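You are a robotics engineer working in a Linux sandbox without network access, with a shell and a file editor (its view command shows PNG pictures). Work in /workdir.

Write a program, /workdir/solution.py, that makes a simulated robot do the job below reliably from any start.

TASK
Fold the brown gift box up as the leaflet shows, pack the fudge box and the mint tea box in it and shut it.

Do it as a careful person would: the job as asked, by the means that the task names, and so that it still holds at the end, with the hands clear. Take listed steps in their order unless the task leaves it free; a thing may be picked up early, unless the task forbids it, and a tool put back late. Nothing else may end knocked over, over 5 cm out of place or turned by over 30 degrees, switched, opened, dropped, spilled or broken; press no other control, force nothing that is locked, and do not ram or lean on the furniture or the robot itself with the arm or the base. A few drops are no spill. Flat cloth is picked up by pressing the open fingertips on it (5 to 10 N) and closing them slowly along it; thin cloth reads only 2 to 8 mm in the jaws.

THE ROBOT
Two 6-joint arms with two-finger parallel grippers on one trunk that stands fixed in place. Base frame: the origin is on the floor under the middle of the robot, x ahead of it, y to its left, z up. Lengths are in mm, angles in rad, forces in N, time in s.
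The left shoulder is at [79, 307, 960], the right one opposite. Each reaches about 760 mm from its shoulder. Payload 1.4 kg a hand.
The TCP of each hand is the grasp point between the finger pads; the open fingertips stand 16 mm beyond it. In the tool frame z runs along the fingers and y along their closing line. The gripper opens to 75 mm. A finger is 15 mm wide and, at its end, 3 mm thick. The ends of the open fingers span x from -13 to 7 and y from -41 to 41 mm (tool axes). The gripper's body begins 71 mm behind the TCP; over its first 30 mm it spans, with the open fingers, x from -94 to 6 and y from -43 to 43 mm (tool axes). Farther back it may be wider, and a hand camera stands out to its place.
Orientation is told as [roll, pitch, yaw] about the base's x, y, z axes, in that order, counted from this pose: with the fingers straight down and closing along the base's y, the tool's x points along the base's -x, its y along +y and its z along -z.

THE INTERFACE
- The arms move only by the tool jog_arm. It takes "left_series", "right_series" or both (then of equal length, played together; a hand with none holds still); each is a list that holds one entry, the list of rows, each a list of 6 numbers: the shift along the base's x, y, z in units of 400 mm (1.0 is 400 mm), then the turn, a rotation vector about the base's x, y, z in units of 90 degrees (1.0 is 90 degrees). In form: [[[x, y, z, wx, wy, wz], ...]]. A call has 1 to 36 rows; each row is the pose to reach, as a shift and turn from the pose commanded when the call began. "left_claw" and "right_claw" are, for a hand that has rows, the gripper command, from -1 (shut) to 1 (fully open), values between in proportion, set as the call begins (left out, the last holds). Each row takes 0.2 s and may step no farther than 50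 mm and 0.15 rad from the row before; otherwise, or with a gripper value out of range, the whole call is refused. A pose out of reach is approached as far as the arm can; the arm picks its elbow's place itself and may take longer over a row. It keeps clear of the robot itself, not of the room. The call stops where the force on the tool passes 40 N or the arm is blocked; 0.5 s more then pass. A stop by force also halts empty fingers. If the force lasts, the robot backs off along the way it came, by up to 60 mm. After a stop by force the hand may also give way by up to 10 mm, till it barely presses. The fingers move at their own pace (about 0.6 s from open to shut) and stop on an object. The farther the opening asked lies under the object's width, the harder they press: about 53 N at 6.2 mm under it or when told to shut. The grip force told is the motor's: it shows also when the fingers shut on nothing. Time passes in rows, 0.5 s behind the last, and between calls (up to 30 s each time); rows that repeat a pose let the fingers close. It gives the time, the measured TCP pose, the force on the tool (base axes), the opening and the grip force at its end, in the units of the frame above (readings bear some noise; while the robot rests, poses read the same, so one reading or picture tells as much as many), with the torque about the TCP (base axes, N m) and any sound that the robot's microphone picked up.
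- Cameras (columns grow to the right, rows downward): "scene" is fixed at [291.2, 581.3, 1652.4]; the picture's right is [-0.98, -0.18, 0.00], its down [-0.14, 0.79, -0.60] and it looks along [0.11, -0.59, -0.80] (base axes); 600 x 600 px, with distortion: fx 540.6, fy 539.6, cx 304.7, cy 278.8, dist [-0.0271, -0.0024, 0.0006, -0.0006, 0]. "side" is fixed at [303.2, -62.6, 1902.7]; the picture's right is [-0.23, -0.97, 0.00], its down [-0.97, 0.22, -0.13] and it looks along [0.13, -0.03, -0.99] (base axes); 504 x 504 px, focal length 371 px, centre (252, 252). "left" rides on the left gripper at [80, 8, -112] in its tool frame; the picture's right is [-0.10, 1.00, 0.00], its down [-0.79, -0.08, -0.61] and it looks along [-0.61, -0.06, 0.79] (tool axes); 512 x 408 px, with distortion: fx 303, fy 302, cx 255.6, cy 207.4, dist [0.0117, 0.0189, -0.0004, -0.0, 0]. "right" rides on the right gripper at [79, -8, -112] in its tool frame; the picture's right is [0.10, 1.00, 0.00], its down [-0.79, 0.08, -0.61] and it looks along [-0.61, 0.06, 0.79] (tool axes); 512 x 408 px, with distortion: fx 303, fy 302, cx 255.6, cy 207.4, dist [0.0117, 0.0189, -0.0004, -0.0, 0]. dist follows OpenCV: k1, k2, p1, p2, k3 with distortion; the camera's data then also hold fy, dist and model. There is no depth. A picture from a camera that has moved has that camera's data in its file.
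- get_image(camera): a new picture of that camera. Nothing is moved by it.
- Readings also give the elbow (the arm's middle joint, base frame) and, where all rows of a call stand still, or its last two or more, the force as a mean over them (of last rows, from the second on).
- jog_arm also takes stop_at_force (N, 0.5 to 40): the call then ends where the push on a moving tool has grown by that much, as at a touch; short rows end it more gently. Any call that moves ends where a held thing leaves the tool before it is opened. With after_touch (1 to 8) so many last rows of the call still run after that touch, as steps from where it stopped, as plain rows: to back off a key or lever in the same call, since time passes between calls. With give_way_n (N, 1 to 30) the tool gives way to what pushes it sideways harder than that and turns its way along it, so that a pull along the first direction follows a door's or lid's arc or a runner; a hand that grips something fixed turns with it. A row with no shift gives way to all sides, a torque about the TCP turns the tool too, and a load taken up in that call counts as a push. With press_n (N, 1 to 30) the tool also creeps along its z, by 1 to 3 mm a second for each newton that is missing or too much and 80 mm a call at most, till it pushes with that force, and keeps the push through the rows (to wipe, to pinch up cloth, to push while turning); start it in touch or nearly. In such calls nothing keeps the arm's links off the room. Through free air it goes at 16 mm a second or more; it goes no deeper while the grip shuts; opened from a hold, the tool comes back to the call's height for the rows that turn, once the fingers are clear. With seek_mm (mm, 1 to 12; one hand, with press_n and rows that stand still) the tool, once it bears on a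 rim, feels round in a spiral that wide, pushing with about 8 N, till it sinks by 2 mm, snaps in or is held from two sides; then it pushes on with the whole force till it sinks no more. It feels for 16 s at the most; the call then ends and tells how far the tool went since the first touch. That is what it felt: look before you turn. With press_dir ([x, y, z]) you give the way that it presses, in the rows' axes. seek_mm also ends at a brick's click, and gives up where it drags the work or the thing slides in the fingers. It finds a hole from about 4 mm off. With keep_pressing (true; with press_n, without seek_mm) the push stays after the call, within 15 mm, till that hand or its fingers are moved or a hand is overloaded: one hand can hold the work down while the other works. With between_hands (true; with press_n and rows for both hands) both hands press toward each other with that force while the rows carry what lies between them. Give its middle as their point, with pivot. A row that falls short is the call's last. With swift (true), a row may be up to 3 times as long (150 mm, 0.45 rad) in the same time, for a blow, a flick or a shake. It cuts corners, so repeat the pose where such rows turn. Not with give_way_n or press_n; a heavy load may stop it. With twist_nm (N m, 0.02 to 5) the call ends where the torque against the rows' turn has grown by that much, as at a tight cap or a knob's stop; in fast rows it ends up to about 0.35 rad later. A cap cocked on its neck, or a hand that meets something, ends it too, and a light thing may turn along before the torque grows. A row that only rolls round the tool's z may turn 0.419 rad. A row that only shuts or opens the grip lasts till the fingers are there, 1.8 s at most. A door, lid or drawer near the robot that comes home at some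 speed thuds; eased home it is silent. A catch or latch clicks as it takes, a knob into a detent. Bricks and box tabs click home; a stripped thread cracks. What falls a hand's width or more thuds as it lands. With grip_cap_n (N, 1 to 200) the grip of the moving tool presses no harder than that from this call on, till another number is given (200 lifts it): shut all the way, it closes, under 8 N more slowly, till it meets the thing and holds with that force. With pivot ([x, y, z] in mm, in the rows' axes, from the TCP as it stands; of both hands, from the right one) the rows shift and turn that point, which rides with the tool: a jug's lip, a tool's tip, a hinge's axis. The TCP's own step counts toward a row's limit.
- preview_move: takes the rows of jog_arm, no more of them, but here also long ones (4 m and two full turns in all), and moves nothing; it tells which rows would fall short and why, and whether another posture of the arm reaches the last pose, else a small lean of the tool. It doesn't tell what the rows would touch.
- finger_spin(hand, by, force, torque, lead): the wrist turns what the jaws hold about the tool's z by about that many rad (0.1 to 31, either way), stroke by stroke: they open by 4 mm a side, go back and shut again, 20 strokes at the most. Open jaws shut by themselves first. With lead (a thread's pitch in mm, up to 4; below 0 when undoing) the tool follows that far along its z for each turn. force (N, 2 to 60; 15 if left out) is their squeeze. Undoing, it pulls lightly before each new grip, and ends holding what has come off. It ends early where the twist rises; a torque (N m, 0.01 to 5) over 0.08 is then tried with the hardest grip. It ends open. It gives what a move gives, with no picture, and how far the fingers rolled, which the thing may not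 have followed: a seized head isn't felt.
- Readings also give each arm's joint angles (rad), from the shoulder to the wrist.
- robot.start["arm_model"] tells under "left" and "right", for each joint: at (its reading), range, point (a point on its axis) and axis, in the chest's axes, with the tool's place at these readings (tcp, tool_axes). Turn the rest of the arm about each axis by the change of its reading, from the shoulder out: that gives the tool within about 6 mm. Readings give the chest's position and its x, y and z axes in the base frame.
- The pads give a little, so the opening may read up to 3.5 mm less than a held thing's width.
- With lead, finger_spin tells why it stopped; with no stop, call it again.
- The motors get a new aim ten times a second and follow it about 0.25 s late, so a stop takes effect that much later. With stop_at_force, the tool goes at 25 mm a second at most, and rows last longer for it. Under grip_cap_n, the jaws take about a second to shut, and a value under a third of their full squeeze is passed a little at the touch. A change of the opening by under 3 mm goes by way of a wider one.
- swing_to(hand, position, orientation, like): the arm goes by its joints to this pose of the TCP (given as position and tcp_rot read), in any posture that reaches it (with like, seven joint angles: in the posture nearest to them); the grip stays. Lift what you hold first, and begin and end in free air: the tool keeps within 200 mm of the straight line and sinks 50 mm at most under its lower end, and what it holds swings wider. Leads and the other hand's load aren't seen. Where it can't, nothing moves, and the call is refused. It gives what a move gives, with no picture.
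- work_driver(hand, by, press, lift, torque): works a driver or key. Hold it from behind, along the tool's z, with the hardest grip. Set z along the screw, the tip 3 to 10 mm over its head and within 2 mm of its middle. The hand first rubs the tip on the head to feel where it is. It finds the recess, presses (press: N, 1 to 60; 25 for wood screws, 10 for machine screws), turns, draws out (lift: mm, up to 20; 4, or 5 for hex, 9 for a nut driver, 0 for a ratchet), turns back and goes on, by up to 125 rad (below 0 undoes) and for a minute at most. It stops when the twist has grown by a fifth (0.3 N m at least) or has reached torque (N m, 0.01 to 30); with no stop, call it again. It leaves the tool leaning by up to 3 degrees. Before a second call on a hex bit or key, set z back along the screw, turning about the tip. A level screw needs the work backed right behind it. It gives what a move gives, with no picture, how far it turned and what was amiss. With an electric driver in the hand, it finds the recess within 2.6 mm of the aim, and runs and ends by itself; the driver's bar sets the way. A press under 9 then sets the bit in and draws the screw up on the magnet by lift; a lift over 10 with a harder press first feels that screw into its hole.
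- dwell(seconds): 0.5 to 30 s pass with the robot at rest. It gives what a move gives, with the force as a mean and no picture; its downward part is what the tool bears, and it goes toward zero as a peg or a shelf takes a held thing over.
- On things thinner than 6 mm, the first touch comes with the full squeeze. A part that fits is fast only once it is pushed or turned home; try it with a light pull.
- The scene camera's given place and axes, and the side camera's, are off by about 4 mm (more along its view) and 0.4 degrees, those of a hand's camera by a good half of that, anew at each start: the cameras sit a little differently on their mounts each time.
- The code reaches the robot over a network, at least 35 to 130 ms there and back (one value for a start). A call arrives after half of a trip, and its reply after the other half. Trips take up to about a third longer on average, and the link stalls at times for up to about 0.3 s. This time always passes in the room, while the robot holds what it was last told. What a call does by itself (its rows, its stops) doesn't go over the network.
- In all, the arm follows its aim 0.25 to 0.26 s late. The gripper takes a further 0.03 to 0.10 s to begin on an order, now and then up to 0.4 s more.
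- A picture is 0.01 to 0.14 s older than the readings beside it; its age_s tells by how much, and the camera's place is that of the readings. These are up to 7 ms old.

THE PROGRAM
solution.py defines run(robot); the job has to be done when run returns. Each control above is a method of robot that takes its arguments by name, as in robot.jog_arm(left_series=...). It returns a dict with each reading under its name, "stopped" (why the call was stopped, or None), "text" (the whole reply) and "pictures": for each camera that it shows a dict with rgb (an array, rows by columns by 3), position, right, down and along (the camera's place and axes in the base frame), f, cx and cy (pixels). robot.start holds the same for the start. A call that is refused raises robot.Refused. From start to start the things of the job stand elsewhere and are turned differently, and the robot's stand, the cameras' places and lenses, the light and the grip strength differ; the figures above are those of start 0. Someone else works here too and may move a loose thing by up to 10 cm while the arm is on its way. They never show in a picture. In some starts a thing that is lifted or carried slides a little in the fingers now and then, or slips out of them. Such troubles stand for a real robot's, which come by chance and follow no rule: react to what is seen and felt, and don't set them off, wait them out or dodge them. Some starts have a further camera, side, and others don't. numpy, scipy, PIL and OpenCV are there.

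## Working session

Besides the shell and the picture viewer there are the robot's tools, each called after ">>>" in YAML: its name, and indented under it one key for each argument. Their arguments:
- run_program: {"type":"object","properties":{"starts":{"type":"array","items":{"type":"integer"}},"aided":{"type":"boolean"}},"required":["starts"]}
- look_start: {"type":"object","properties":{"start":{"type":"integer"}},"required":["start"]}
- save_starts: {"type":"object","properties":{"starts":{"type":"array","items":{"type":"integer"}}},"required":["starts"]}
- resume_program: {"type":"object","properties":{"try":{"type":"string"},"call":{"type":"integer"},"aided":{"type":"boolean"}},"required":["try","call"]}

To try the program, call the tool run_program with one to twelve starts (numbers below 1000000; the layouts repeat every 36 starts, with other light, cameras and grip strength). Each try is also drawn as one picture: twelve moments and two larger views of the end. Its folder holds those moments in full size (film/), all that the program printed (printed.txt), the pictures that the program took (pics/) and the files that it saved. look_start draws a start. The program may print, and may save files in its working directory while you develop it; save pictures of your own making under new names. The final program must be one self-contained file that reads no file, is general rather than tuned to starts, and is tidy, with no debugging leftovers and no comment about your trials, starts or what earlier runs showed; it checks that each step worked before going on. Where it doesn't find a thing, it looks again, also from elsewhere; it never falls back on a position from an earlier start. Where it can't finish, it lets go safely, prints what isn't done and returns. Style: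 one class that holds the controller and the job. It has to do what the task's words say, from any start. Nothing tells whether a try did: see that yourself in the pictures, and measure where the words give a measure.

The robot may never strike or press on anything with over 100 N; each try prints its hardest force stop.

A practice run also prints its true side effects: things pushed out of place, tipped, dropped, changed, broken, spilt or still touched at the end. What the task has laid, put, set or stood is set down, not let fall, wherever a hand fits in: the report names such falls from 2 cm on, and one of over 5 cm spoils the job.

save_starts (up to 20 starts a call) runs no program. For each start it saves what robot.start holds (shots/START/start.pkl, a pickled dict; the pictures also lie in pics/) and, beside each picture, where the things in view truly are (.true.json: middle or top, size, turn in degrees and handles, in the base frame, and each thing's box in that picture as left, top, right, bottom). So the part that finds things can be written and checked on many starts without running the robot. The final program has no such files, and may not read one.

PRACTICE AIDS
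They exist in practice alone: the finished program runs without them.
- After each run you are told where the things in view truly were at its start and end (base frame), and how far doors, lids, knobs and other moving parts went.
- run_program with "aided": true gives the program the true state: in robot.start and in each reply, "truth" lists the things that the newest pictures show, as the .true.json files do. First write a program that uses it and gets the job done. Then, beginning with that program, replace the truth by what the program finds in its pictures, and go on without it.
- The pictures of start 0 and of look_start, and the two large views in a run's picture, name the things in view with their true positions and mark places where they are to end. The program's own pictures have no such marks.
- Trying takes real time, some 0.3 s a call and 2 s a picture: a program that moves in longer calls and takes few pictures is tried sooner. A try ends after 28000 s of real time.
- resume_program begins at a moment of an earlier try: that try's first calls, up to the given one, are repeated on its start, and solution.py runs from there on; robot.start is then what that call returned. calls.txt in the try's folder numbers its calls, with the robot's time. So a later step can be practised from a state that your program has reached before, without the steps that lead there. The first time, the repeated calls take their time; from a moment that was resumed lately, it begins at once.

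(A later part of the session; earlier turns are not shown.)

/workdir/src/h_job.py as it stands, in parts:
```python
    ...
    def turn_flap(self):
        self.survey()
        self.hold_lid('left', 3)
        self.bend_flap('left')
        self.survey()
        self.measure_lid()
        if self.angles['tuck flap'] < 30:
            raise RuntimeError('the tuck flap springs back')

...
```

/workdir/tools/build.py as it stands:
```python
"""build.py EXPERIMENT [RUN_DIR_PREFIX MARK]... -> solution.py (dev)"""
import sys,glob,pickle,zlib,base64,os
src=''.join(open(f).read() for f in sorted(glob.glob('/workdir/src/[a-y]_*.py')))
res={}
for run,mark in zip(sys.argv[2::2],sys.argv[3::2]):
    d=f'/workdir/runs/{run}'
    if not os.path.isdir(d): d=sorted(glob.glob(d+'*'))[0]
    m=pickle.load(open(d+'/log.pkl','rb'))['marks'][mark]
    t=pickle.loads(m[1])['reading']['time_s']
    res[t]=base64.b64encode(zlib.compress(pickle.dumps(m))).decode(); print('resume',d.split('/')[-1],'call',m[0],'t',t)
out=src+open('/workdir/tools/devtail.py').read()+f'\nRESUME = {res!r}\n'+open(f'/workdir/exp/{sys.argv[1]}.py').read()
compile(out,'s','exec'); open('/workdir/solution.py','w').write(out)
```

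```bash
cd /workdir && cut -c1-170 runs/070_start14/dev.txt | sed 's/\[ */[/g; s/  */ /g'
```

```text
== 16 call 424 t=711 bawa=88 Lliwi=87 Rliwi=90 box[396, -4, 741]-1/0
 bend the tuck flap f[404, 40, 753]-1/0 m[407, -43, 753]178/0
#429 EST 0.52 [399.3 0.5 -1.6] d[1.3 -0.5 -0.3] | bawa=88 Lliwi=87 Rliwi=90 box[396, -4, 741]-1/0
#433 lid held L[71 34 226] e[-1 -1 -4] a0 F[-1 -2 0] g2.0 | bawa=88 Lliwi=87 Rliwi=90 box[397, -3, 742]-1/0
#434 flap bent 80 L[7 34 198] e[1 -1 2] a0 F[0 1 6] g2.0 | bawa=88 Lliwi=87 li=13 Rliwi=90 tufl=69 box[396, -2, 741]-2/0
#436 flap b L[9 35 184] e[5 4 10] a3 F[-2 2 8] g26.5 | bawa=88 Lliwi=87 li=11 Rliwi=90 tufl=77 box[396, -2, 741]-2/0
#437 flap 6.0 L[15 34 177] e[6 3 9] a2 F[-1 0 7] g26.5 | bawa=88 Lliwi=87 li=8 Rliwi=90 tufl=97 box[396, -2, 741]-2/0
#438 flap 6.5 L[11 34 171] e[2 3 3] a1 F[0 -1 6] g26.5 | bawa=88 Lliwi=87 li=12 Rliwi=90 tufl=110 box[396, -2, 741]-2/0
#439 flap 7.0 L[11 34 168] e[2 3 0] a1 F[-1 1 6] g26.5 | bawa=88 Lliwi=87 li=12 Rliwi=90 tufl=116 box[396, -2, 741]-2/0
 #441 NOTE ['stopped in row 4 (left hand): the held thing left the tool; the commanded pose is now the measured one']
#445 creased L[-26 101 188] e[-4 4 -15] a3 F[1 -1 -2] g49.7 | bawa=88 Lliwi=87 Rliwi=90 tufl=69 box[396, -2, 741]-2/0
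#452 EST 0.51 [395.2 1.8 -2.1] d[-4.1 1.3 -0.5] | bawa=88 Lliwi=87 Rliwi=90 tufl=69 box[396, -2, 741]-2/0
#457 EST 0.58 [398.3 2.2 -2.1] d[3. 0.4 0. ] li=2 tufl=64 | bawa=88 Lliwi=87 Rliwi=90 tufl=69 box[396, -2, 741]-2/0
== 17 call 458 t=756 bawa=88 Lliwi=87 Rliwi=90 tufl=69 box[396, -2, 741]-2/0
 shut the lid f[405, 42, 753]-2/0 m[406, -41, 753]177/0
#463 EST 0.55 [398.9 1.4 -2.4] d[0.6 -0.7 -0.2] | bawa=88 Lliwi=87 Rliwi=90 tufl=69 box[396, -2, 741]-2/0
#468 EST 0.59 [397.4 1.6 -2. ] d[-1.4 0.1 0.4] li=2 tufl=65 | bawa=88 Lliwi=87 Rliwi=90 tufl=69 box[396, -2, 741]-2/0
#471 2 (65, 37) 58 0.1 L[57 17 218] e[1 -2 1] a1 F[2 -1 1] g57.5 | bawa=88 Lliwi=87 li=3 Rliwi=90 tufl=72 box[396, -2, 741]-2/0
#472 6 (90, 34) 58 0.2 L[45 18 197] e[-2 0 3] a0 F[-4 0 2] g57.5 | bawa=88 Lliwi=87 li=6 Rliwi=90 tufl=95 box[396, -2, 741]-2/0
#473 5 (113, 36) 58 0.6 L[51 17 174] e[0 -1 -2] a0 F[-4 0 3] g57.6 | bawa=88 Lliwi=87 Rliwi=90 tufl=121 box[396, -2, 741]-2/0
#474 14 (118, 43) 43 2.0 L[33 18 161] e[9 0 1] a2 F[3 0 4] g43.4 | bawa=88 Lliwi=87 li=9 Rliwi=90 tufl=129 box[396, -2, 741]-2/0
 #475 NOTE ['stopped in row 1 (left hand): the held thing left the tool; the commanded pose is now the measured one']
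#476 24 (118, 43) 43 1.4 L[10 18 153] e[0 0 0] a1 F[3 0 5] g43.1 | bawa=91 Lliwi=87 li=16 Rliwi=90 tufl=130 box[391, -2, 741]-2/0
#477 38 (118, 43) 43 2.0 L[-9 17 137] e[1 0 1] a1 F[2 1 4] g43.2 | bawa=91 Lliwi=87 li=31 Rliwi=90 tufl=131 box[391, -2, 741]-2/0
#478 52 (118, 43) 43 2.3 L[-24 19 117] e[0 1 2] a1 F[0 -1 5] g43.3 | bawa=91 Lliwi=88 li=46 Rliwi=90 tufl=130 box[391, -2, 741]-2/0
#479 62 (118, 43) 43 2.6 L[-33 18 97] e[-2 0 -2] a1 F[0 -1 4] g43.3 | bawa=91 Lliwi=88 li=61 Rliwi=90 tufl=130 box[391, -2, 741]-2/0
#480 71 (118, 43) 43 0.3 L[-39 19 79] e[-3 2 -4] a2 F[-1 0 6] g42.7 | bawa=91 Lliwi=89 li=73 Rliwi=90 tufl=128 box[390, -1, 741]-2/0
#482 taken L[-39 19 79] e[-4 1 -4] a2 F[-2 0 4] g42.8 R[-31 55 96] e[-2 4 -2] a2 F[0 1 6] g0.1 | bawa=91 Lliwi=89 li=75 Rliwi=90 tufl=130 box[391, -1, 741]-2/0
#483 let go L[-76 59 121] e[0 -3 3] a1 F[0 -2 -1] g48.7 R[-30 52 97] e[-1 2 -1] a1 F[-1 1 4] g0.1 | bawa=91 Lliwi=89 li=74 Rliwi=90 tufl=100 box[394, 1, 741]-4/0
#484 shut L[-77 61 119] e[-1 -1 1] a1 F[0 -2 -2] g48.7 R[-33 54 71] e[1 3 1] a1 F[0 2 13] g0.1 | bawa=91 Lliwi=89 li=91 Rliwi=90 tufl=89 box[394, 1, 741]-4/0
#486 off L[-78 62 118] e[-2 -1 1] a1 F[1 -1 -2] g48.7 R[-34 55 117] e[0 4 -5] a1 F[-1 1 -2] g0.1 | bawa=91 Lliwi=89 li=91 Rliwi=90 tufl=89 box[394, 1, 741]-4/0
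#495 EST 0.51 [396.8 5.9 -4.6] d[-0.7 4.3 -2.6] | bawa=91 Lliwi=89 li=91 Rliwi=90 tufl=89 box[394, 1, 741]-4/0
#495 SHOWS lid 0.88 true 90.9
== end call 495 t=812 bawa=91 Lliwi=89 li=91 Rliwi=90 tufl=89 box[394, 1, 741]-4/0
```

```bash
cd /workdir && sed -i "s/if self.angles\['tuck flap'\] < 30:/if self.angles['tuck flap'] < 50:/" src/h_job.py && cp -r src /tmp/src_070 && python3 tools/build.py all && cat exp/all.py
```

```text
def experiment(g):
    g.run_from(0)
```

>>> run_program:
  starts: [6,23,1,2,4,5,7,8]
  aided: true

```text
start 6: the program ran to its end; ended at 873 s after 554 calls; force stops 0; side effects: none; picture: runs/071_start6/film.png
truly, at the start (base frame, mm): brown gift box middle [432.0, 9.0, 741.0], turned -91.0 degrees; fudge box middle [459.0, 365.0, 750.0], turned 72.0 degrees; brown gift box inside top [436.0, 9.0, 743.0], turned -91.0 degrees; mint tea box middle [497.0, -298.0, 750.0], turned 76.0 degrees; brown gift box left front ear middle [339.0, 140.0, 741.0], turned to -0.0 degrees (shut 90.0, open 0.0); brown gift box front wall middle [335.0, 11.0, 741.0], turned to 0.0 degrees (shut 90.0, open 0.0); brown gift box left outer wall middle [434.0, 145.0, 741.0], turned to 0.0 degrees (shut 90.0, open 0.0); brown gift box left wall top middle [435.0, 181.0, 741.0], turned to 0.0 degrees (shut 90.0, open 0.0); brown gift box left inner wall middle [436.0, 216.0, 741.0], turned to 0.0 degrees (shut 90.0, open 0.0); brown gift box left back ear middle [529.0, 136.0, 741.0], turned to 0.0 degrees (shut 90.0, open 0.0); brown gift box right front ear middle [334.0, -118.0, 741.0], turned to -0.0 degrees (shut 90.0, open 0.0); brown gift box back wall middle [528.0, 7.0, 741.0], turned to -0.0 degrees (shut 90.0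, open 0.0); brown gift box right outer wall middle [429.0, -127.0, 741.0], turned to 0.0 degrees (shut 90.0, open 0.0); brown gift box right wall top middle [428.0, -163.0, 741.0], turned to 0.0 degrees (shut 90.0, open 0.0); brown gift box left lid wing middle [626.0, 122.0, 741.0], turned to 0.0 degrees (shut 90.0, open 0.0); brown gift box right back ear middle [524.0, -121.0, 741.0], turned to 0.0 degrees (shut 90.0, open 0.0)
truly, at the end (base frame, mm): brown gift box left wall top middle [403.0, 94.0, 807.0], turned to 81.3 degrees (shut 90.0, open 0.0); brown gift box right wall top middle [385.0, -106.0, 807.0], turned to 78.6 degrees (shut 90.0, open 0.0); brown gift box left outer wall middle [403.0, 97.0, 774.0], turned to 89.6 degrees (shut 90.0, open 0.0); brown gift box right outer wall middle [385.0, -109.0, 774.0], turned to 89.7 degrees (shut 90.0, open 0.0); brown gift box left inner wall middle [403.0, 90.0, 776.0], turned to 98.0 degrees (shut 90.0, open 0.0); brown gift box right inner wall middle [386.0, -102.0, 776.0], turned to 100.7 degrees (shut 90.0, open 0.0); brown gift box right lid wing middle [386.0, -98.0, 780.0], turned to 89.1 degrees (shut 90.0, open 0.0); box leaflet middle [729.0, -323.0, 873.0], turned -103.0 degrees; brown gift box lid middle [394.0, -6.0, 804.0], turned to 90.9 degrees (shut 90.0, open 0.0); brown gift box front wall middle [329.0, 0.0, 774.0], turned to 87.6 degrees (shut 90.0, open 0.0); brown gift box tuck flap middle [333.0, -1.0, 773.0], turned to 88.6 degrees (shut 90.0, open 0.0); brown gift box back wall middle [457.0, -12.0, 774.0], turned to 91.2 degrees (shut 90.0, open 0.0)
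truly, parts that move: brown gift box left front ear turns from 90 (shut) to 0 (open) degrees: -0 at the start, -19.2 to 158.4 on the way, 89.6 at the end; brown gift box front wall turns from 90 (shut) to 0 (open) degrees: 0 at the start, 0 to 143.4 on the way, 87.6 at the end; brown gift box left outer wall turns from 90 (shut) to 0 (open) degrees: 0 at the start, -0.2 to 90.5 on the way, 89.6 at the end; brown gift box left wall top turns from 90 (shut) to 0 (open) degrees: 0 at the start, -0.2 to 82.7 on the way, 81.3 at the end; brown gift box left inner wall turns from 90 (shut) to 0 (open) degrees: 0 at the start, 0 to 134.3 on the way, 98 at the end; brown gift box left back ear turns from 90 (shut) to 0 (open) degrees: 0 at the start, -15.6 to 153.2 on the way, 89.6 at the end; brown gift box right front ear turns from 90 (shut) to 0 (open) degrees: -0 at the start, -19.2 to 157 on the way, 89.6 at the end; brown gift box back wall turns from 90 (shut) to 0 (open) degrees: -0 at the start, -0.1 to 144.4 on the way, 91.2 at the end
DONE

start 23: the program ran to its end; ended at 236 s after 173 calls; force stops 1, the hardest at 40 N; side effects: none; picture: runs/071_start23/film.png
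truly, at the start (base frame, mm): brown gift box middle [462.0, 1.0, 741.0], turned -90.0 degrees; fudge box middle [680.0, 230.0, 750.0], turned -62.0 degrees; brown gift box inside top [466.0, 1.0, 743.0], turned -90.0 degrees; mint tea box middle [552.0, -319.0, 750.0], turned 64.0 degrees; brown gift box left front ear middle [367.0, 131.0, 741.0], turned to -0.0 degrees (shut 90.0, open 0.0); brown gift box left wall top middle [463.0, 173.0, 741.0], turned to 0.0 degrees (shut 90.0, open 0.0); brown gift box left inner wall middle [463.0, 208.0, 741.0], turned to 0.0 degrees (shut 90.0, open 0.0); brown gift box left outer wall middle [463.0, 137.0, 741.0], turned to 0.0 degrees (shut 90.0, open 0.0); brown gift box front wall middle [365.0, 2.0, 741.0], turned to 0.0 degrees (shut 90.0, open 0.0); brown gift box left back ear middle [558.0, 129.0, 741.0], turned to 0.0 degrees (shut 90.0, open 0.0); brown gift box back wall middle [558.0, 0.0, 741.0], turned to -0.0 degrees (shut 90.0, open 0.0); brown gift box right front ear middle [365.0, -127.0, 741.0], turned to -0.0 degrees (shut 90.0, open 0.0); brown gift box left lid wing middle [655.0, 116.0, 741.0], turned to 0.0 degrees (shut 90.0, open 0.0); brown gift box right inner wall middle [460.0, -206.0, 741.0], turned to 0.0 degrees (shut 90.0, open 0.0); brown gift box right outer wall middle [460.0, -135.0, 741.0], turned to 0.0 degrees (shut 90.0, open 0.0); brown gift box lid middle [653.0, 0.0, 741.0], turned to -0.0 degrees (shut 90.0, open 0.0)
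truly, at the end (base frame, mm): brown gift box middle [372.0, 37.0, 757.0], turned -71.0 degrees; fudge box middle [500.0, 417.0, 750.0], turned 0.0 degrees; brown gift box inside top [376.0, 39.0, 758.0], turned -71.0 degrees; mint tea box middle [552.0, -319.0, 750.0], turned 64.0 degrees; brown gift box right inner wall middle [438.0, -159.0, 757.0], turned to 0.2 degrees (shut 90.0, open 0.0); brown gift box right front ear middle [354.0, -104.0, 804.0], turned to -10.1 degrees (shut 90.0, open 0.0); brown gift box left inner wall middle [306.0, 234.0, 757.0], turned to 0.1 degrees (shut 90.0, open 0.0); brown gift box right wall top middle [427.0, -126.0, 757.0], turned to -0.2 degrees (shut 90.0, open 0.0); brown gift box left wall top middle [318.0, 200.0, 757.0], turned to 0.4 degrees (shut 90.0, open 0.0); brown gift box left back ear middle [420.0, 189.0, 743.0], turned to 2.3 degrees (shut 90.0, open 0.0); brown gift box right outer wall middle [415.0, -92.0, 757.0], turned to 0.0 degrees (shut 90.0, open 0.0); brown gift box left outer wall middle [329.0, 166.0, 757.0], turned to 0.0 degrees (shut 90.0, open 0.0); brown gift box left lid wing middle [516.0, 208.0, 742.0], turned to 0.0 degrees (shut 90.0, open 0.0); brown gift box left front ear middle [272.0, 139.0, 804.0], turned to -10.1 degrees (shut 90.0, open 0.0); brown gift box right back ear middle [502.0, -55.0, 742.0], turned to 0.0 degrees (shut 90.0, open 0.0); brown gift box front wall middle [318.0, 19.0, 804.0], turned to 85.0 degrees (shut 90.0, open 0.0)
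truly, parts that move: brown gift box left front ear turns from 90 (shut) to 0 (open) degrees: -0 at the start, -24.8 to 0.5 on the way, -10.1 at the end; brown gift box left wall top turns from 90 (shut) to 0 (open) degrees: 0 at the start, -0.2 to 0.4 on the way, 0.4 at the end; brown gift box left inner wall turns from 90 (shut) to 0 (open) degrees: 0 at the start, 0 to 0.2 on the way, 0.1 at the end; brown gift box left outer wall turns from 90 (shut) to 0 (open) degrees: 0 at the start, 0 to 0.8 on the way, 0 at the end; brown gift box front wall turns from 90 (shut) to 0 (open) degrees: 0 at the start, 0 to 145.4 on the way, 85 at the end; brown gift box left back ear turns from 90 (shut) to 0 (open) degrees: 0 at the start, 0 to 12.5 on the way, 2.3 at the end; brown gift box back wall turns from 90 (shut) to 0 (open) degrees: -0 at the start, -0.1 to 53.4 on the way, 14.6 at the end; brown gift box right front ear turns from 90 (shut) to 0 (open) degrees: -0 at the start, -24.8 to -0 on the way, -10.1 at the end
[3 #160 swing<fold_back_wall<stand_back_wall: the left arm cannot reach [430. 241. 819.]] [3 #166 swing<fold_back_wall<stand_back_wall: the left arm cannot reach [430. 241. 819.]] [3 #172 swing<fold_back_wall<stand_back_wall: the left arm cannot reach [430. 241. 819.]] GAVE UP

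start 1: the program ran to its end; ended at 921 s after 565 calls; force stops 1, the hardest at 40 N; side effects: none; picture: runs/071_start1/film.png
truly, at the start (base frame, mm): brown gift box middle [330.0, -16.0, 741.0], turned -78.0 degrees; fudge box middle [536.0, 290.0, 750.0], turned -54.0 degrees; brown gift box inside top [334.0, -15.0, 743.0], turned -78.0 degrees; mint tea box middle [236.0, -504.0, 750.0], turned 99.0 degrees; brown gift box right inner wall middle [373.0, -218.0, 741.0], turned to 0.0 degrees (shut 90.0, open 0.0); brown gift box right wall top middle [365.0, -184.0, 741.0], turned to 0.0 degrees (shut 90.0, open 0.0); brown gift box right front ear middle [263.0, -161.0, 741.0], turned to -0.0 degrees (shut 90.0, open 0.0); brown gift box right outer wall middle [358.0, -149.0, 741.0], turned to 0.0 degrees (shut 90.0, open 0.0); brown gift box right back ear middle [450.0, -122.0, 741.0], turned to 0.0 degrees (shut 90.0, open 0.0); brown gift box front wall middle [236.0, -36.0, 741.0], turned to 0.0 degrees (shut 90.0, open 0.0); brown gift box back wall middle [424.0, 4.0, 741.0], turned to -0.0 degrees (shut 90.0, open 0.0); brown gift box right lid wing middle [542.0, -90.0, 741.0], turned to 0.0 degrees (shut 90.0, open 0.0); brown gift box left inner wall middle [287.0, 187.0, 741.0], turned to 0.0 degrees (shut 90.0, open 0.0); brown gift box left wall top middle [294.0, 153.0, 741.0], turned to 0.0 degrees (shut 90.0, open 0.0); box leaflet middle [639.0, -415.0, 873.0], turned -95.0 degrees; brown gift box lid middle [517.0, 24.0, 741.0], turned to -0.0 degrees (shut 90.0, open 0.0)
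truly, at the end (base frame, mm): brown gift box middle [319.0, 6.0, 741.0], turned -77.0 degrees; fudge box middle [314.0, 49.0, 753.0], turned 13.0 degrees; brown gift box inside top [323.0, 6.0, 743.0], turned -77.0 degrees; mint tea box middle [338.0, -32.0, 753.0], turned -169.0 degrees; brown gift box left lid wing middle [325.0, 103.0, 864.0], turned to 85.6 degrees (shut 90.0, open 0.0); brown gift box right lid wing middle [366.0, -80.0, 865.0], turned to 86.4 degrees (shut 90.0, open 0.0); brown gift box right wall top middle [341.0, -92.0, 807.0], turned to 78.3 degrees (shut 90.0, open 0.0); box leaflet middle [639.0, -415.0, 873.0], turned -95.0 degrees; brown gift box left wall top middle [297.0, 103.0, 807.0], turned to 79.1 degrees (shut 90.0, open 0.0); brown gift box right outer wall middle [342.0, -95.0, 774.0], turned to 89.7 degrees (shut 90.0, open 0.0); brown gift box right front ear middle [306.0, -100.0, 773.0], turned to 89.6 degrees (shut 90.0, open 0.0); brown gift box right inner wall middle [340.0, -89.0, 776.0], turned to 100.9 degrees (shut 90.0, open 0.0); brown gift box right back ear middle [375.0, -85.0, 772.0], turned to 89.6 degrees (shut 90.0, open 0.0); brown gift box left outer wall middle [297.0, 106.0, 774.0], turned to 89.7 degrees (shut 90.0, open 0.0); brown gift box left inner wall middle [298.0, 100.0, 776.0], turned to 100.2 degrees (shut 90.0, open 0.0); brown gift box lid middle [369.0, 17.0, 868.0], turned to 9.4 degrees (shut 90.0, open 0.0)
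truly, parts that move: brown gift box right inner wall turns from 90 (shut) to 0 (open) degrees: 0 at the start, 0 to 130.5 on the way, 100.9 at the end; brown gift box right wall top turns from 90 (shut) to 0 (open) degrees: 0 at the start, -0.3 to 80.2 on the way, 78.3 at the end; brown gift box right front ear turns from 90 (shut) to 0 (open) degrees: -0 at the start, -22.2 to 158 on the way, 89.6 at the end; brown gift box right outer wall turns from 90 (shut) to 0 (open) degrees: 0 at the start, -0.2 to 90.8 on the way, 89.7 at the end; brown gift box right back ear turns from 90 (shut) to 0 (open) degrees: 0 at the start, -7.5 to 153.7 on the way, 89.6 at the end; brown gift box front wall turns from 90 (shut) to 0 (open) degrees: 0 at the start, 0 to 144.5 on the way, 89.6 at the end; brown gift box back wall turns from 90 (shut) to 0 (open) degrees: -0 at the start, -0.1 to 144.5 on the way, 91.2 at the end; brown gift box right lid wing turns from 90 (shut) to 0 (open) degrees: 0 at the start, -0.4 to 148.4 on the way, 86.4 at the end
[17 #517 tuck_in<shut_lid: the tuck flap slipped from the fingers] [17 #538 tuck_in<shut_lid: the tuck flap slipped from the fingers] [17 #560 tuck_in<shut_lid: the tuck flap slipped from the fingers] GAVE UP

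start 2: the program ran to its end; ended at 926 s after 574 calls; force stops 0; side effects: none; picture: runs/071_start2/film.png
truly, at the start (base frame, mm): brown gift box middle [289.0, 25.0, 741.0], turned -86.0 degrees; fudge box middle [356.0, 313.0, 750.0], turned 157.0 degrees; brown gift box inside top [293.0, 25.0, 743.0], turned -86.0 degrees; mint tea box middle [397.0, -330.0, 750.0], turned -53.0 degrees; brown gift box right outer wall middle [299.0, -111.0, 741.0], turned to 0.0 degrees (shut 90.0, open 0.0); brown gift box right wall top middle [302.0, -147.0, 741.0], turned to 0.0 degrees (shut 90.0, open 0.0); brown gift box right back ear middle [393.0, -96.0, 741.0], turned to 0.0 degrees (shut 90.0, open 0.0); brown gift box right inner wall middle [304.0, -182.0, 741.0], turned to 0.0 degrees (shut 90.0, open 0.0); brown gift box right front ear middle [204.0, -111.0, 741.0], turned to -0.0 degrees (shut 90.0, open 0.0); brown gift box left outer wall middle [279.0, 160.0, 741.0], turned to 0.0 degrees (shut 90.0, open 0.0); brown gift box left back ear middle [374.0, 160.0, 741.0], turned to 0.0 degrees (shut 90.0, open 0.0); brown gift box left wall top middle [276.0, 196.0, 741.0], turned to 0.0 degrees (shut 90.0, open 0.0); brown gift box back wall middle [385.0, 32.0, 741.0], turned to -0.0 degrees (shut 90.0, open 0.0); brown gift box left inner wall middle [273.0, 231.0, 741.0], turned to 0.0 degrees (shut 90.0, open 0.0); brown gift box front wall middle [193.0, 17.0, 741.0], turned to 0.0 degrees (shut 90.0, open 0.0); brown gift box right lid wing middle [490.0, -77.0, 741.0], turned to 0.0 degrees (shut 90.0, open 0.0)
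truly, at the end (base frame, mm): brown gift box left wall top middle [399.0, 102.0, 807.0], turned to 78.5 degrees (shut 90.0, open 0.0); brown gift box right wall top middle [381.0, -98.0, 807.0], turned to 78.9 degrees (shut 90.0, open 0.0); brown gift box left outer wall middle [400.0, 105.0, 774.0], turned to 89.7 degrees (shut 90.0, open 0.0); brown gift box right outer wall middle [381.0, -101.0, 774.0], turned to 89.7 degrees (shut 90.0, open 0.0); brown gift box left inner wall middle [399.0, 98.0, 776.0], turned to 100.7 degrees (shut 90.0, open 0.0); brown gift box right inner wall middle [382.0, -94.0, 776.0], turned to 100.4 degrees (shut 90.0, open 0.0); brown gift box right lid wing middle [382.0, -90.0, 780.0], turned to 89.1 degrees (shut 90.0, open 0.0); box leaflet middle [700.0, -357.0, 873.0], turned -91.0 degrees; brown gift box lid middle [391.0, 2.0, 804.0], turned to 90.9 degrees (shut 90.0, open 0.0); brown gift box front wall middle [326.0, 8.0, 774.0], turned to 89.2 degrees (shut 90.0, open 0.0); brown gift box back wall middle [453.0, -4.0, 774.0], turned to 91.2 degrees (shut 90.0, open 0.0)
truly, parts that move: brown gift box right outer wall turns from 90 (shut) to 0 (open) degrees: 0 at the start, -0.1 to 90.9 on the way, 89.7 at the end; brown gift box right wall top turns from 90 (shut) to 0 (open) degrees: 0 at the start, -1.1 to 80.8 on the way, 78.9 at the end; brown gift box right back ear turns from 90 (shut) to 0 (open) degrees: 0 at the start, -19.6 to 145.9 on the way, 89.6 at the end; brown gift box right inner wall turns from 90 (shut) to 0 (open) degrees: 0 at the start, -0.1 to 136.7 on the way, 100.4 at the end; brown gift box right front ear turns from 90 (shut) to 0 (open) degrees: -0 at the start, -20.4 to 163 on the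 way, 89.6 at the end; brown gift box left outer wall turns from 90 (shut) to 0 (open) degrees: 0 at the start, -0.2 to 90.5 on the way, 89.7 at the end; brown gift box left back ear turns from 90 (shut) to 0 (open) degrees: 0 at the start, -16 to 152.6 on the way, 89.6 at the end; brown gift box left wall top turns from 90 (shut) to 0 (open) degrees: 0 at the start, -1.2 to 80.2 on the way, 78.5 at the end
[12 #384 check_grip<pick<pack: the fudge box is not in the hand] DONE

start 4: the program ran to its end; ended at 930 s after 605 calls; force stops 0; side effects: none; picture: runs/071_start4/film.png
truly, at the start (base frame, mm): brown gift box middle [419.0, 49.0, 741.0], turned -80.0 degrees; fudge box middle [559.0, 324.0, 750.0], turned 131.0 degrees; brown gift box inside top [423.0, 49.0, 743.0], turned -80.0 degrees; mint tea box middle [538.0, -272.0, 750.0], turned -41.0 degrees; brown gift box left inner wall middle [383.0, 253.0, 741.0], turned to 0.0 degrees (shut 90.0, open 0.0); brown gift box left wall top middle [389.0, 218.0, 741.0], turned to 0.0 degrees (shut 90.0, open 0.0); brown gift box left front ear middle [303.0, 159.0, 741.0], turned to -0.0 degrees (shut 90.0, open 0.0); brown gift box right inner wall middle [454.0, -156.0, 741.0], turned to 0.0 degrees (shut 90.0, open 0.0); brown gift box left outer wall middle [396.0, 183.0, 741.0], turned to 0.0 degrees (shut 90.0, open 0.0); brown gift box right wall top middle [448.0, -121.0, 741.0], turned to 0.0 degrees (shut 90.0, open 0.0)
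truly, at the end (base frame, mm): brown gift box middle [391.0, -2.0, 741.0], turned -88.0 degrees; brown gift box right wall top middle [394.0, -102.0, 807.0], turned to 79.6 degrees (shut 90.0, open 0.0); brown gift box left wall top middle [388.0, 98.0, 807.0], turned to 79.1 degrees (shut 90.0, open 0.0); brown gift box right outer wall middle [395.0, -106.0, 774.0], turned to 89.7 degrees (shut 90.0, open 0.0); brown gift box left outer wall middle [388.0, 101.0, 774.0], turned to 89.7 degrees (shut 90.0, open 0.0); brown gift box right inner wall middle [394.0, -99.0, 776.0], turned to 99.7 degrees (shut 90.0, open 0.0); brown gift box left inner wall middle [388.0, 94.0, 776.0], turned to 100.2 degrees (shut 90.0, open 0.0); brown gift box lid middle [391.0, -2.0, 804.0], turned to 90.9 degrees (shut 90.0, open 0.0); brown gift box front wall middle [327.0, -4.0, 774.0], turned to 88.8 degrees (shut 90.0, open 0.0); brown gift box back wall middle [455.0, 0.0, 774.0], turned to 91.2 degrees (shut 90.0, open 0.0); box leaflet middle [760.0, -314.0, 873.0], turned -90.0 degrees
truly, parts that move: brown gift box left inner wall turns from 90 (shut) to 0 (open) degrees: 0 at the start, 0 to 128.3 on the way, 100.2 at the end; brown gift box left wall top turns from 90 (shut) to 0 (open) degrees: 0 at the start, -1 to 80.8 on the way, 79.1 at the end; brown gift box left front ear turns from 90 (shut) to 0 (open) degrees: -0 at the start, -26.7 to 158.5 on the way, 89.6 at the end; brown gift box right inner wall turns from 90 (shut) to 0 (open) degrees: 0 at the start, 0 to 135.2 on the way, 99.7 at the end; brown gift box left outer wall turns from 90 (shut) to 0 (open) degrees: 0 at the start, -0.1 to 90.5 on the way, 89.7 at the end; brown gift box right wall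 top turns from 90 (shut) to 0 (open) degrees: 0 at the start, -1.2 to 81.5 on the way, 79.6 at the end; brown gift box left back ear turns from 90 (shut) to 0 (open) degrees: 0 at the start, -16.4 to 148.2 on the way, 89.6 at the end; brown gift box right front ear turns from 90 (shut) to 0 (open) degrees: -0 at the start, -26.7 to 160.4 on the way, 89.6 at the end
[17 #531 tuck_in<shut_lid: the tuck flap slipped from the fingers] [17 #568 tuck_in<shut_lid: the tuck flap slipped from the fingers] DONE

start 5: the program ran to its end; ended at 136 s after 93 calls; force stops 0; side effects: none; picture: runs/071_start5/film.png
truly, at the start (base frame, mm): brown gift box middle [458.0, -34.0, 741.0], turned -117.0 degrees; fudge box middle [693.0, 220.0, 750.0], turned -70.0 degrees; brown gift box inside top [462.0, -36.0, 743.0], turned -117.0 degrees; mint tea box middle [481.0, -359.0, 750.0], turned -134.0 degrees; brown gift box right inner wall middle [365.0, -219.0, 741.0], turned to 0.0 degrees (shut 90.0, open 0.0); brown gift box right wall top middle [381.0, -187.0, 741.0], turned to 0.0 degrees (shut 90.0, open 0.0); brown gift box left front ear middle [431.0, 124.0, 741.0], turned to -0.0 degrees (shut 90.0, open 0.0); brown gift box right outer wall middle [397.0, -155.0, 741.0], turned to 0.0 degrees (shut 90.0, open 0.0)
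truly, at the end (base frame, mm): brown gift box middle [458.0, -34.0, 741.0], turned -117.0 degrees; fudge box middle [649.0, 260.0, 750.0], turned -70.0 degrees; brown gift box inside top [462.0, -36.0, 743.0], turned -117.0 degrees; mint tea box middle [481.0, -359.0, 750.0], turned -134.0 degrees; brown gift box right inner wall middle [365.0, -219.0, 741.0], turned to 0.0 degrees (shut 90.0, open 0.0); brown gift box left front ear middle [431.0, 124.0, 741.0], turned to -0.0 degrees (shut 90.0, open 0.0); brown gift box right wall top middle [381.0, -187.0, 741.0], turned to 0.0 degrees (shut 90.0, open 0.0); brown gift box right back ear middle [485.0, -192.0, 741.0], turned to 0.0 degrees (shut 90.0, open 0.0); brown gift box right outer wall middle [397.0, -155.0, 741.0], turned to 0.0 degrees (shut 90.0, open 0.0); brown gift box left inner wall middle [552.0, 151.0, 741.0], turned to 0.0 degrees (shut 90.0, open 0.0); brown gift box right lid wing middle [578.0, -225.0, 741.0], turned to 0.0 degrees (shut 90.0, open 0.0); brown gift box left wall top middle [536.0, 119.0, 741.0], turned to 0.0 degrees (shut 90.0, open 0.0); brown gift box left outer wall middle [520.0, 87.0, 741.0], turned to 0.0 degrees (shut 90.0, open 0.0); brown gift box right front ear middle [315.0, -106.0, 741.0], turned to -0.0 degrees (shut 90.0, open 0.0); brown gift box front wall middle [372.0, 9.0, 741.0], turned to 0.0 degrees (shut 90.0, open 0.0); brown gift box back wall middle [545.0, -78.0, 741.0], turned to -0.0 degrees (shut 90.0, open 0.0)
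truly, parts that move: brown gift box right inner wall turns from 90 (shut) to 0 (open) degrees: 0 at the start, 0 to 0 on the way, 0 at the end; brown gift box right wall top turns from 90 (shut) to 0 (open) degrees: 0 at the start, 0 to 0 on the way, 0 at the end; brown gift box left front ear turns from 90 (shut) to 0 (open) degrees: -0 at the start, -0 to -0 on the way, -0 at the end; brown gift box right outer wall turns from 90 (shut) to 0 (open) degrees: 0 at the start, 0 to 0 on the way, 0 at the end; brown gift box right back ear turns from 90 (shut) to 0 (open) degrees: 0 at the start, 0 to 0 on the way, 0 at the end; brown gift box right front ear turns from 90 (shut) to 0 (open) degrees: -0 at the start, -0 to -0 on the way, -0 at the end; brown gift box right lid wing turns from 90 (shut) to 0 (open) degrees: 0 at the start, 0 to 0 on the way, 0 at the end; brown gift box left inner wall turns from 90 (shut) to 0 (open) degrees: 0 at the start, 0 to 0 on the way, 0 at the end
[1 #62 pick<store<make_room: the left arm cannot reach [639. 280. 777.]] [1 #75 pick<store<make_room: the left arm cannot reach [639. 279. 777.]] [1 #88 pick<store<make_room: the left arm cannot reach [637. 285. 784.]] GAVE UP

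start 7: the program ran to its end; ended at 941 s after 587 calls; force stops 2, the hardest at 40 N; side effects: none; picture: runs/071_start7/film.png
truly, at the start (base frame, mm): brown gift box middle [376.0, 72.0, 741.0], turned -70.0 degrees; fudge box middle [448.0, 362.0, 750.0], turned 154.0 degrees; brown gift box inside top [380.0, 73.0, 743.0], turned -70.0 degrees; mint tea box middle [463.0, -243.0, 750.0], turned 102.0 degrees; brown gift box left wall top middle [317.0, 233.0, 741.0], turned to 0.0 degrees (shut 90.0, open 0.0); brown gift box right front ear middle [331.0, -82.0, 741.0], turned to -0.0 degrees (shut 90.0, open 0.0); brown gift box left inner wall middle [305.0, 266.0, 741.0], turned to 0.0 degrees (shut 90.0, open 0.0); brown gift box left outer wall middle [329.0, 199.0, 741.0], turned to 0.0 degrees (shut 90.0, open 0.0); brown gift box left back ear middle [421.0, 225.0, 741.0], turned to 0.0 degrees (shut 90.0, open 0.0); brown gift box right outer wall middle [423.0, -56.0, 741.0], turned to 0.0 degrees (shut 90.0, open 0.0); brown gift box right wall top middle [435.0, -90.0, 741.0], turned to 0.0 degrees (shut 90.0, open 0.0); brown gift box left front ear middle [243.0, 160.0, 741.0], turned to -0.0 degrees (shut 90.0, open 0.0); brown gift box right inner wall middle [447.0, -123.0, 741.0], turned to 0.0 degrees (shut 90.0, open 0.0); brown gift box front wall middle [286.0, 39.0, 741.0], turned to 0.0 degrees (shut 90.0, open 0.0); brown gift box left lid wing middle [517.0, 247.0, 741.0], turned to 0.0 degrees (shut 90.0, open 0.0); brown gift box back wall middle [467.0, 105.0, 741.0], turned to -0.0 degrees (shut 90.0, open 0.0)
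truly, at the end (base frame, mm): brown gift box left wall top middle [400.0, 104.0, 807.0], turned to 79.6 degrees (shut 90.0, open 0.0); brown gift box right wall top middle [387.0, -96.0, 807.0], turned to 79.3 degrees (shut 90.0, open 0.0); brown gift box left outer wall middle [400.0, 108.0, 774.0], turned to 89.7 degrees (shut 90.0, open 0.0); brown gift box left inner wall middle [399.0, 101.0, 776.0], turned to 99.6 degrees (shut 90.0, open 0.0); brown gift box right outer wall middle [387.0, -99.0, 774.0], turned to 89.7 degrees (shut 90.0, open 0.0); brown gift box right inner wall middle [388.0, -92.0, 776.0], turned to 100.0 degrees (shut 90.0, open 0.0); brown gift box right lid wing middle [388.0, -88.0, 780.0], turned to 89.1 degrees (shut 90.0, open 0.0); brown gift box lid middle [394.0, 4.0, 804.0], turned to 90.9 degrees (shut 90.0, open 0.0); brown gift box front wall middle [328.0, 8.0, 774.0], turned to 87.5 degrees (shut 90.0, open 0.0); brown gift box tuck flap middle [332.0, 8.0, 773.0], turned to 88.6 degrees (shut 90.0, open 0.0); box leaflet middle [746.0, -290.0, 873.0], turned -99.0 degrees; brown gift box back wall middle [457.0, 1.0, 774.0], turned to 91.2 degrees (shut 90.0, open 0.0)
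truly, parts that move: brown gift box left wall top turns from 90 (shut) to 0 (open) degrees: 0 at the start, -1.1 to 80.8 on the way, 79.6 at the end; brown gift box right front ear turns from 90 (shut) to 0 (open) degrees: -0 at the start, -23.6 to 161.4 on the way, 89.6 at the end; brown gift box left inner wall turns from 90 (shut) to 0 (open) degrees: 0 at the start, 0 to 136.2 on the way, 99.6 at the end; brown gift box left outer wall turns from 90 (shut) to 0 (open) degrees: 0 at the start, -0.2 to 90.5 on the way, 89.7 at the end; brown gift box left back ear turns from 90 (shut) to 0 (open) degrees: 0 at the start, -15.8 to 150 on the way, 89.6 at the end; brown gift box right outer wall turns from 90 (shut) to 0 (open) degrees: 0 at the start, -0.1 to 90.9 on the way, 89.7 at the end; brown gift box right wall top turns from 90 (shut) to 0 (open) degrees: 0 at the start, -1.2 to 81.1 on the way, 79.3 at the end; brown gift box left front ear turns from 90 (shut) to 0 (open) degrees: -0 at the start, -23.6 to 159.2 on the way, 89.6 at the end
[2 #135 fold_front_wall<stand_front_wall: the front wall does not give way] DONE

start 8: the program ran to its end; ended at 986 s after 618 calls; force stops 0; side effects: none; picture: runs/071_start8/film.png
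truly, at the start (base frame, mm): brown gift box middle [397.0, 16.0, 741.0], turned -81.0 degrees; fudge box middle [410.0, 416.0, 750.0], turned 5.0 degrees; brown gift box inside top [401.0, 16.0, 743.0], turned -81.0 degrees; mint tea box middle [451.0, -321.0, 750.0], turned 7.0 degrees; brown gift box right front ear middle [322.0, -126.0, 741.0], turned to -0.0 degrees (shut 90.0, open 0.0); brown gift box left front ear middle [284.0, 129.0, 741.0], turned to -0.0 degrees (shut 90.0, open 0.0); brown gift box left outer wall middle [377.0, 150.0, 741.0], turned to 0.0 degrees (shut 90.0, open 0.0); brown gift box left wall top middle [371.0, 186.0, 741.0], turned to 0.0 degrees (shut 90.0, open 0.0); brown gift box left inner wall middle [366.0, 221.0, 741.0], turned to 0.0 degrees (shut 90.0, open 0.0); brown gift box right outer wall middle [417.0, -119.0, 741.0], turned to 0.0 degrees (shut 90.0, open 0.0); brown gift box right wall top middle [423.0, -154.0, 741.0], turned to 0.0 degrees (shut 90.0, open 0.0); brown gift box right inner wall middle [428.0, -189.0, 741.0], turned to 0.0 degrees (shut 90.0, open 0.0); brown gift box front wall middle [302.0, 2.0, 741.0], turned to 0.0 degrees (shut 90.0, open 0.0); brown gift box left back ear middle [472.0, 157.0, 741.0], turned to 0.0 degrees (shut 90.0, open 0.0); brown gift box right back ear middle [510.0, -97.0, 741.0], turned to 0.0 degrees (shut 90.0, open 0.0); brown gift box back wall middle [492.0, 30.0, 741.0], turned to -0.0 degrees (shut 90.0, open 0.0)
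truly, at the end (base frame, mm): brown gift box middle [388.0, -6.0, 741.0], turned -90.0 degrees; brown gift box left wall top middle [388.0, 95.0, 807.0], turned to 79.4 degrees (shut 90.0, open 0.0); brown gift box right wall top middle [387.0, -106.0, 807.0], turned to 78.5 degrees (shut 90.0, open 0.0); brown gift box left outer wall middle [388.0, 98.0, 774.0], turned to 89.7 degrees (shut 90.0, open 0.0); brown gift box right outer wall middle [387.0, -109.0, 774.0], turned to 89.7 degrees (shut 90.0, open 0.0); brown gift box left inner wall middle [388.0, 91.0, 776.0], turned to 99.9 degrees (shut 90.0, open 0.0); brown gift box right inner wall middle [387.0, -102.0, 776.0], turned to 100.7 degrees (shut 90.0, open 0.0); brown gift box lid middle [388.0, -6.0, 804.0], turned to 90.9 degrees (shut 90.0, open 0.0); box leaflet middle [743.0, -295.0, 873.0], turned -92.0 degrees; brown gift box tuck flap middle [326.0, -5.0, 773.0], turned to 88.6 degrees (shut 90.0, open 0.0); brown gift box front wall middle [322.0, -5.0, 774.0], turned to 86.9 degrees (shut 90.0, open 0.0); brown gift box back wall middle [451.0, -6.0, 774.0], turned to 91.2 degrees (shut 90.0, open 0.0)
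truly, parts that move: brown gift box right front ear turns from 90 (shut) to 0 (open) degrees: -0 at the start, -23.9 to 157.3 on the way, 89.6 at the end; brown gift box left front ear turns from 90 (shut) to 0 (open) degrees: -0 at the start, -23.9 to 159.5 on the way, 89.6 at the end; brown gift box left outer wall turns from 90 (shut) to 0 (open) degrees: 0 at the start, -0.2 to 90.5 on the way, 89.7 at the end; brown gift box left wall top turns from 90 (shut) to 0 (open) degrees: 0 at the start, -0.2 to 80.8 on the way, 79.4 at the end; brown gift box left inner wall turns from 90 (shut) to 0 (open) degrees: 0 at the start, 0 to 130.8 on the way, 99.9 at the end; brown gift box right outer wall turns from 90 (shut) to 0 (open) degrees: 0 at the start, -0.1 to 90.9 on the way, 89.7 at the end; brown gift box right wall top turns from 90 (shut) to 0 (open) degrees: 0 at the start, -1.3 to 80.2 on the way, 78.5 at the end; brown gift box right inner wall turns from 90 (shut) to 0 (open) degrees: 0 at the start, 0 to 128 on the way, 100.7 at the end
DONE
```

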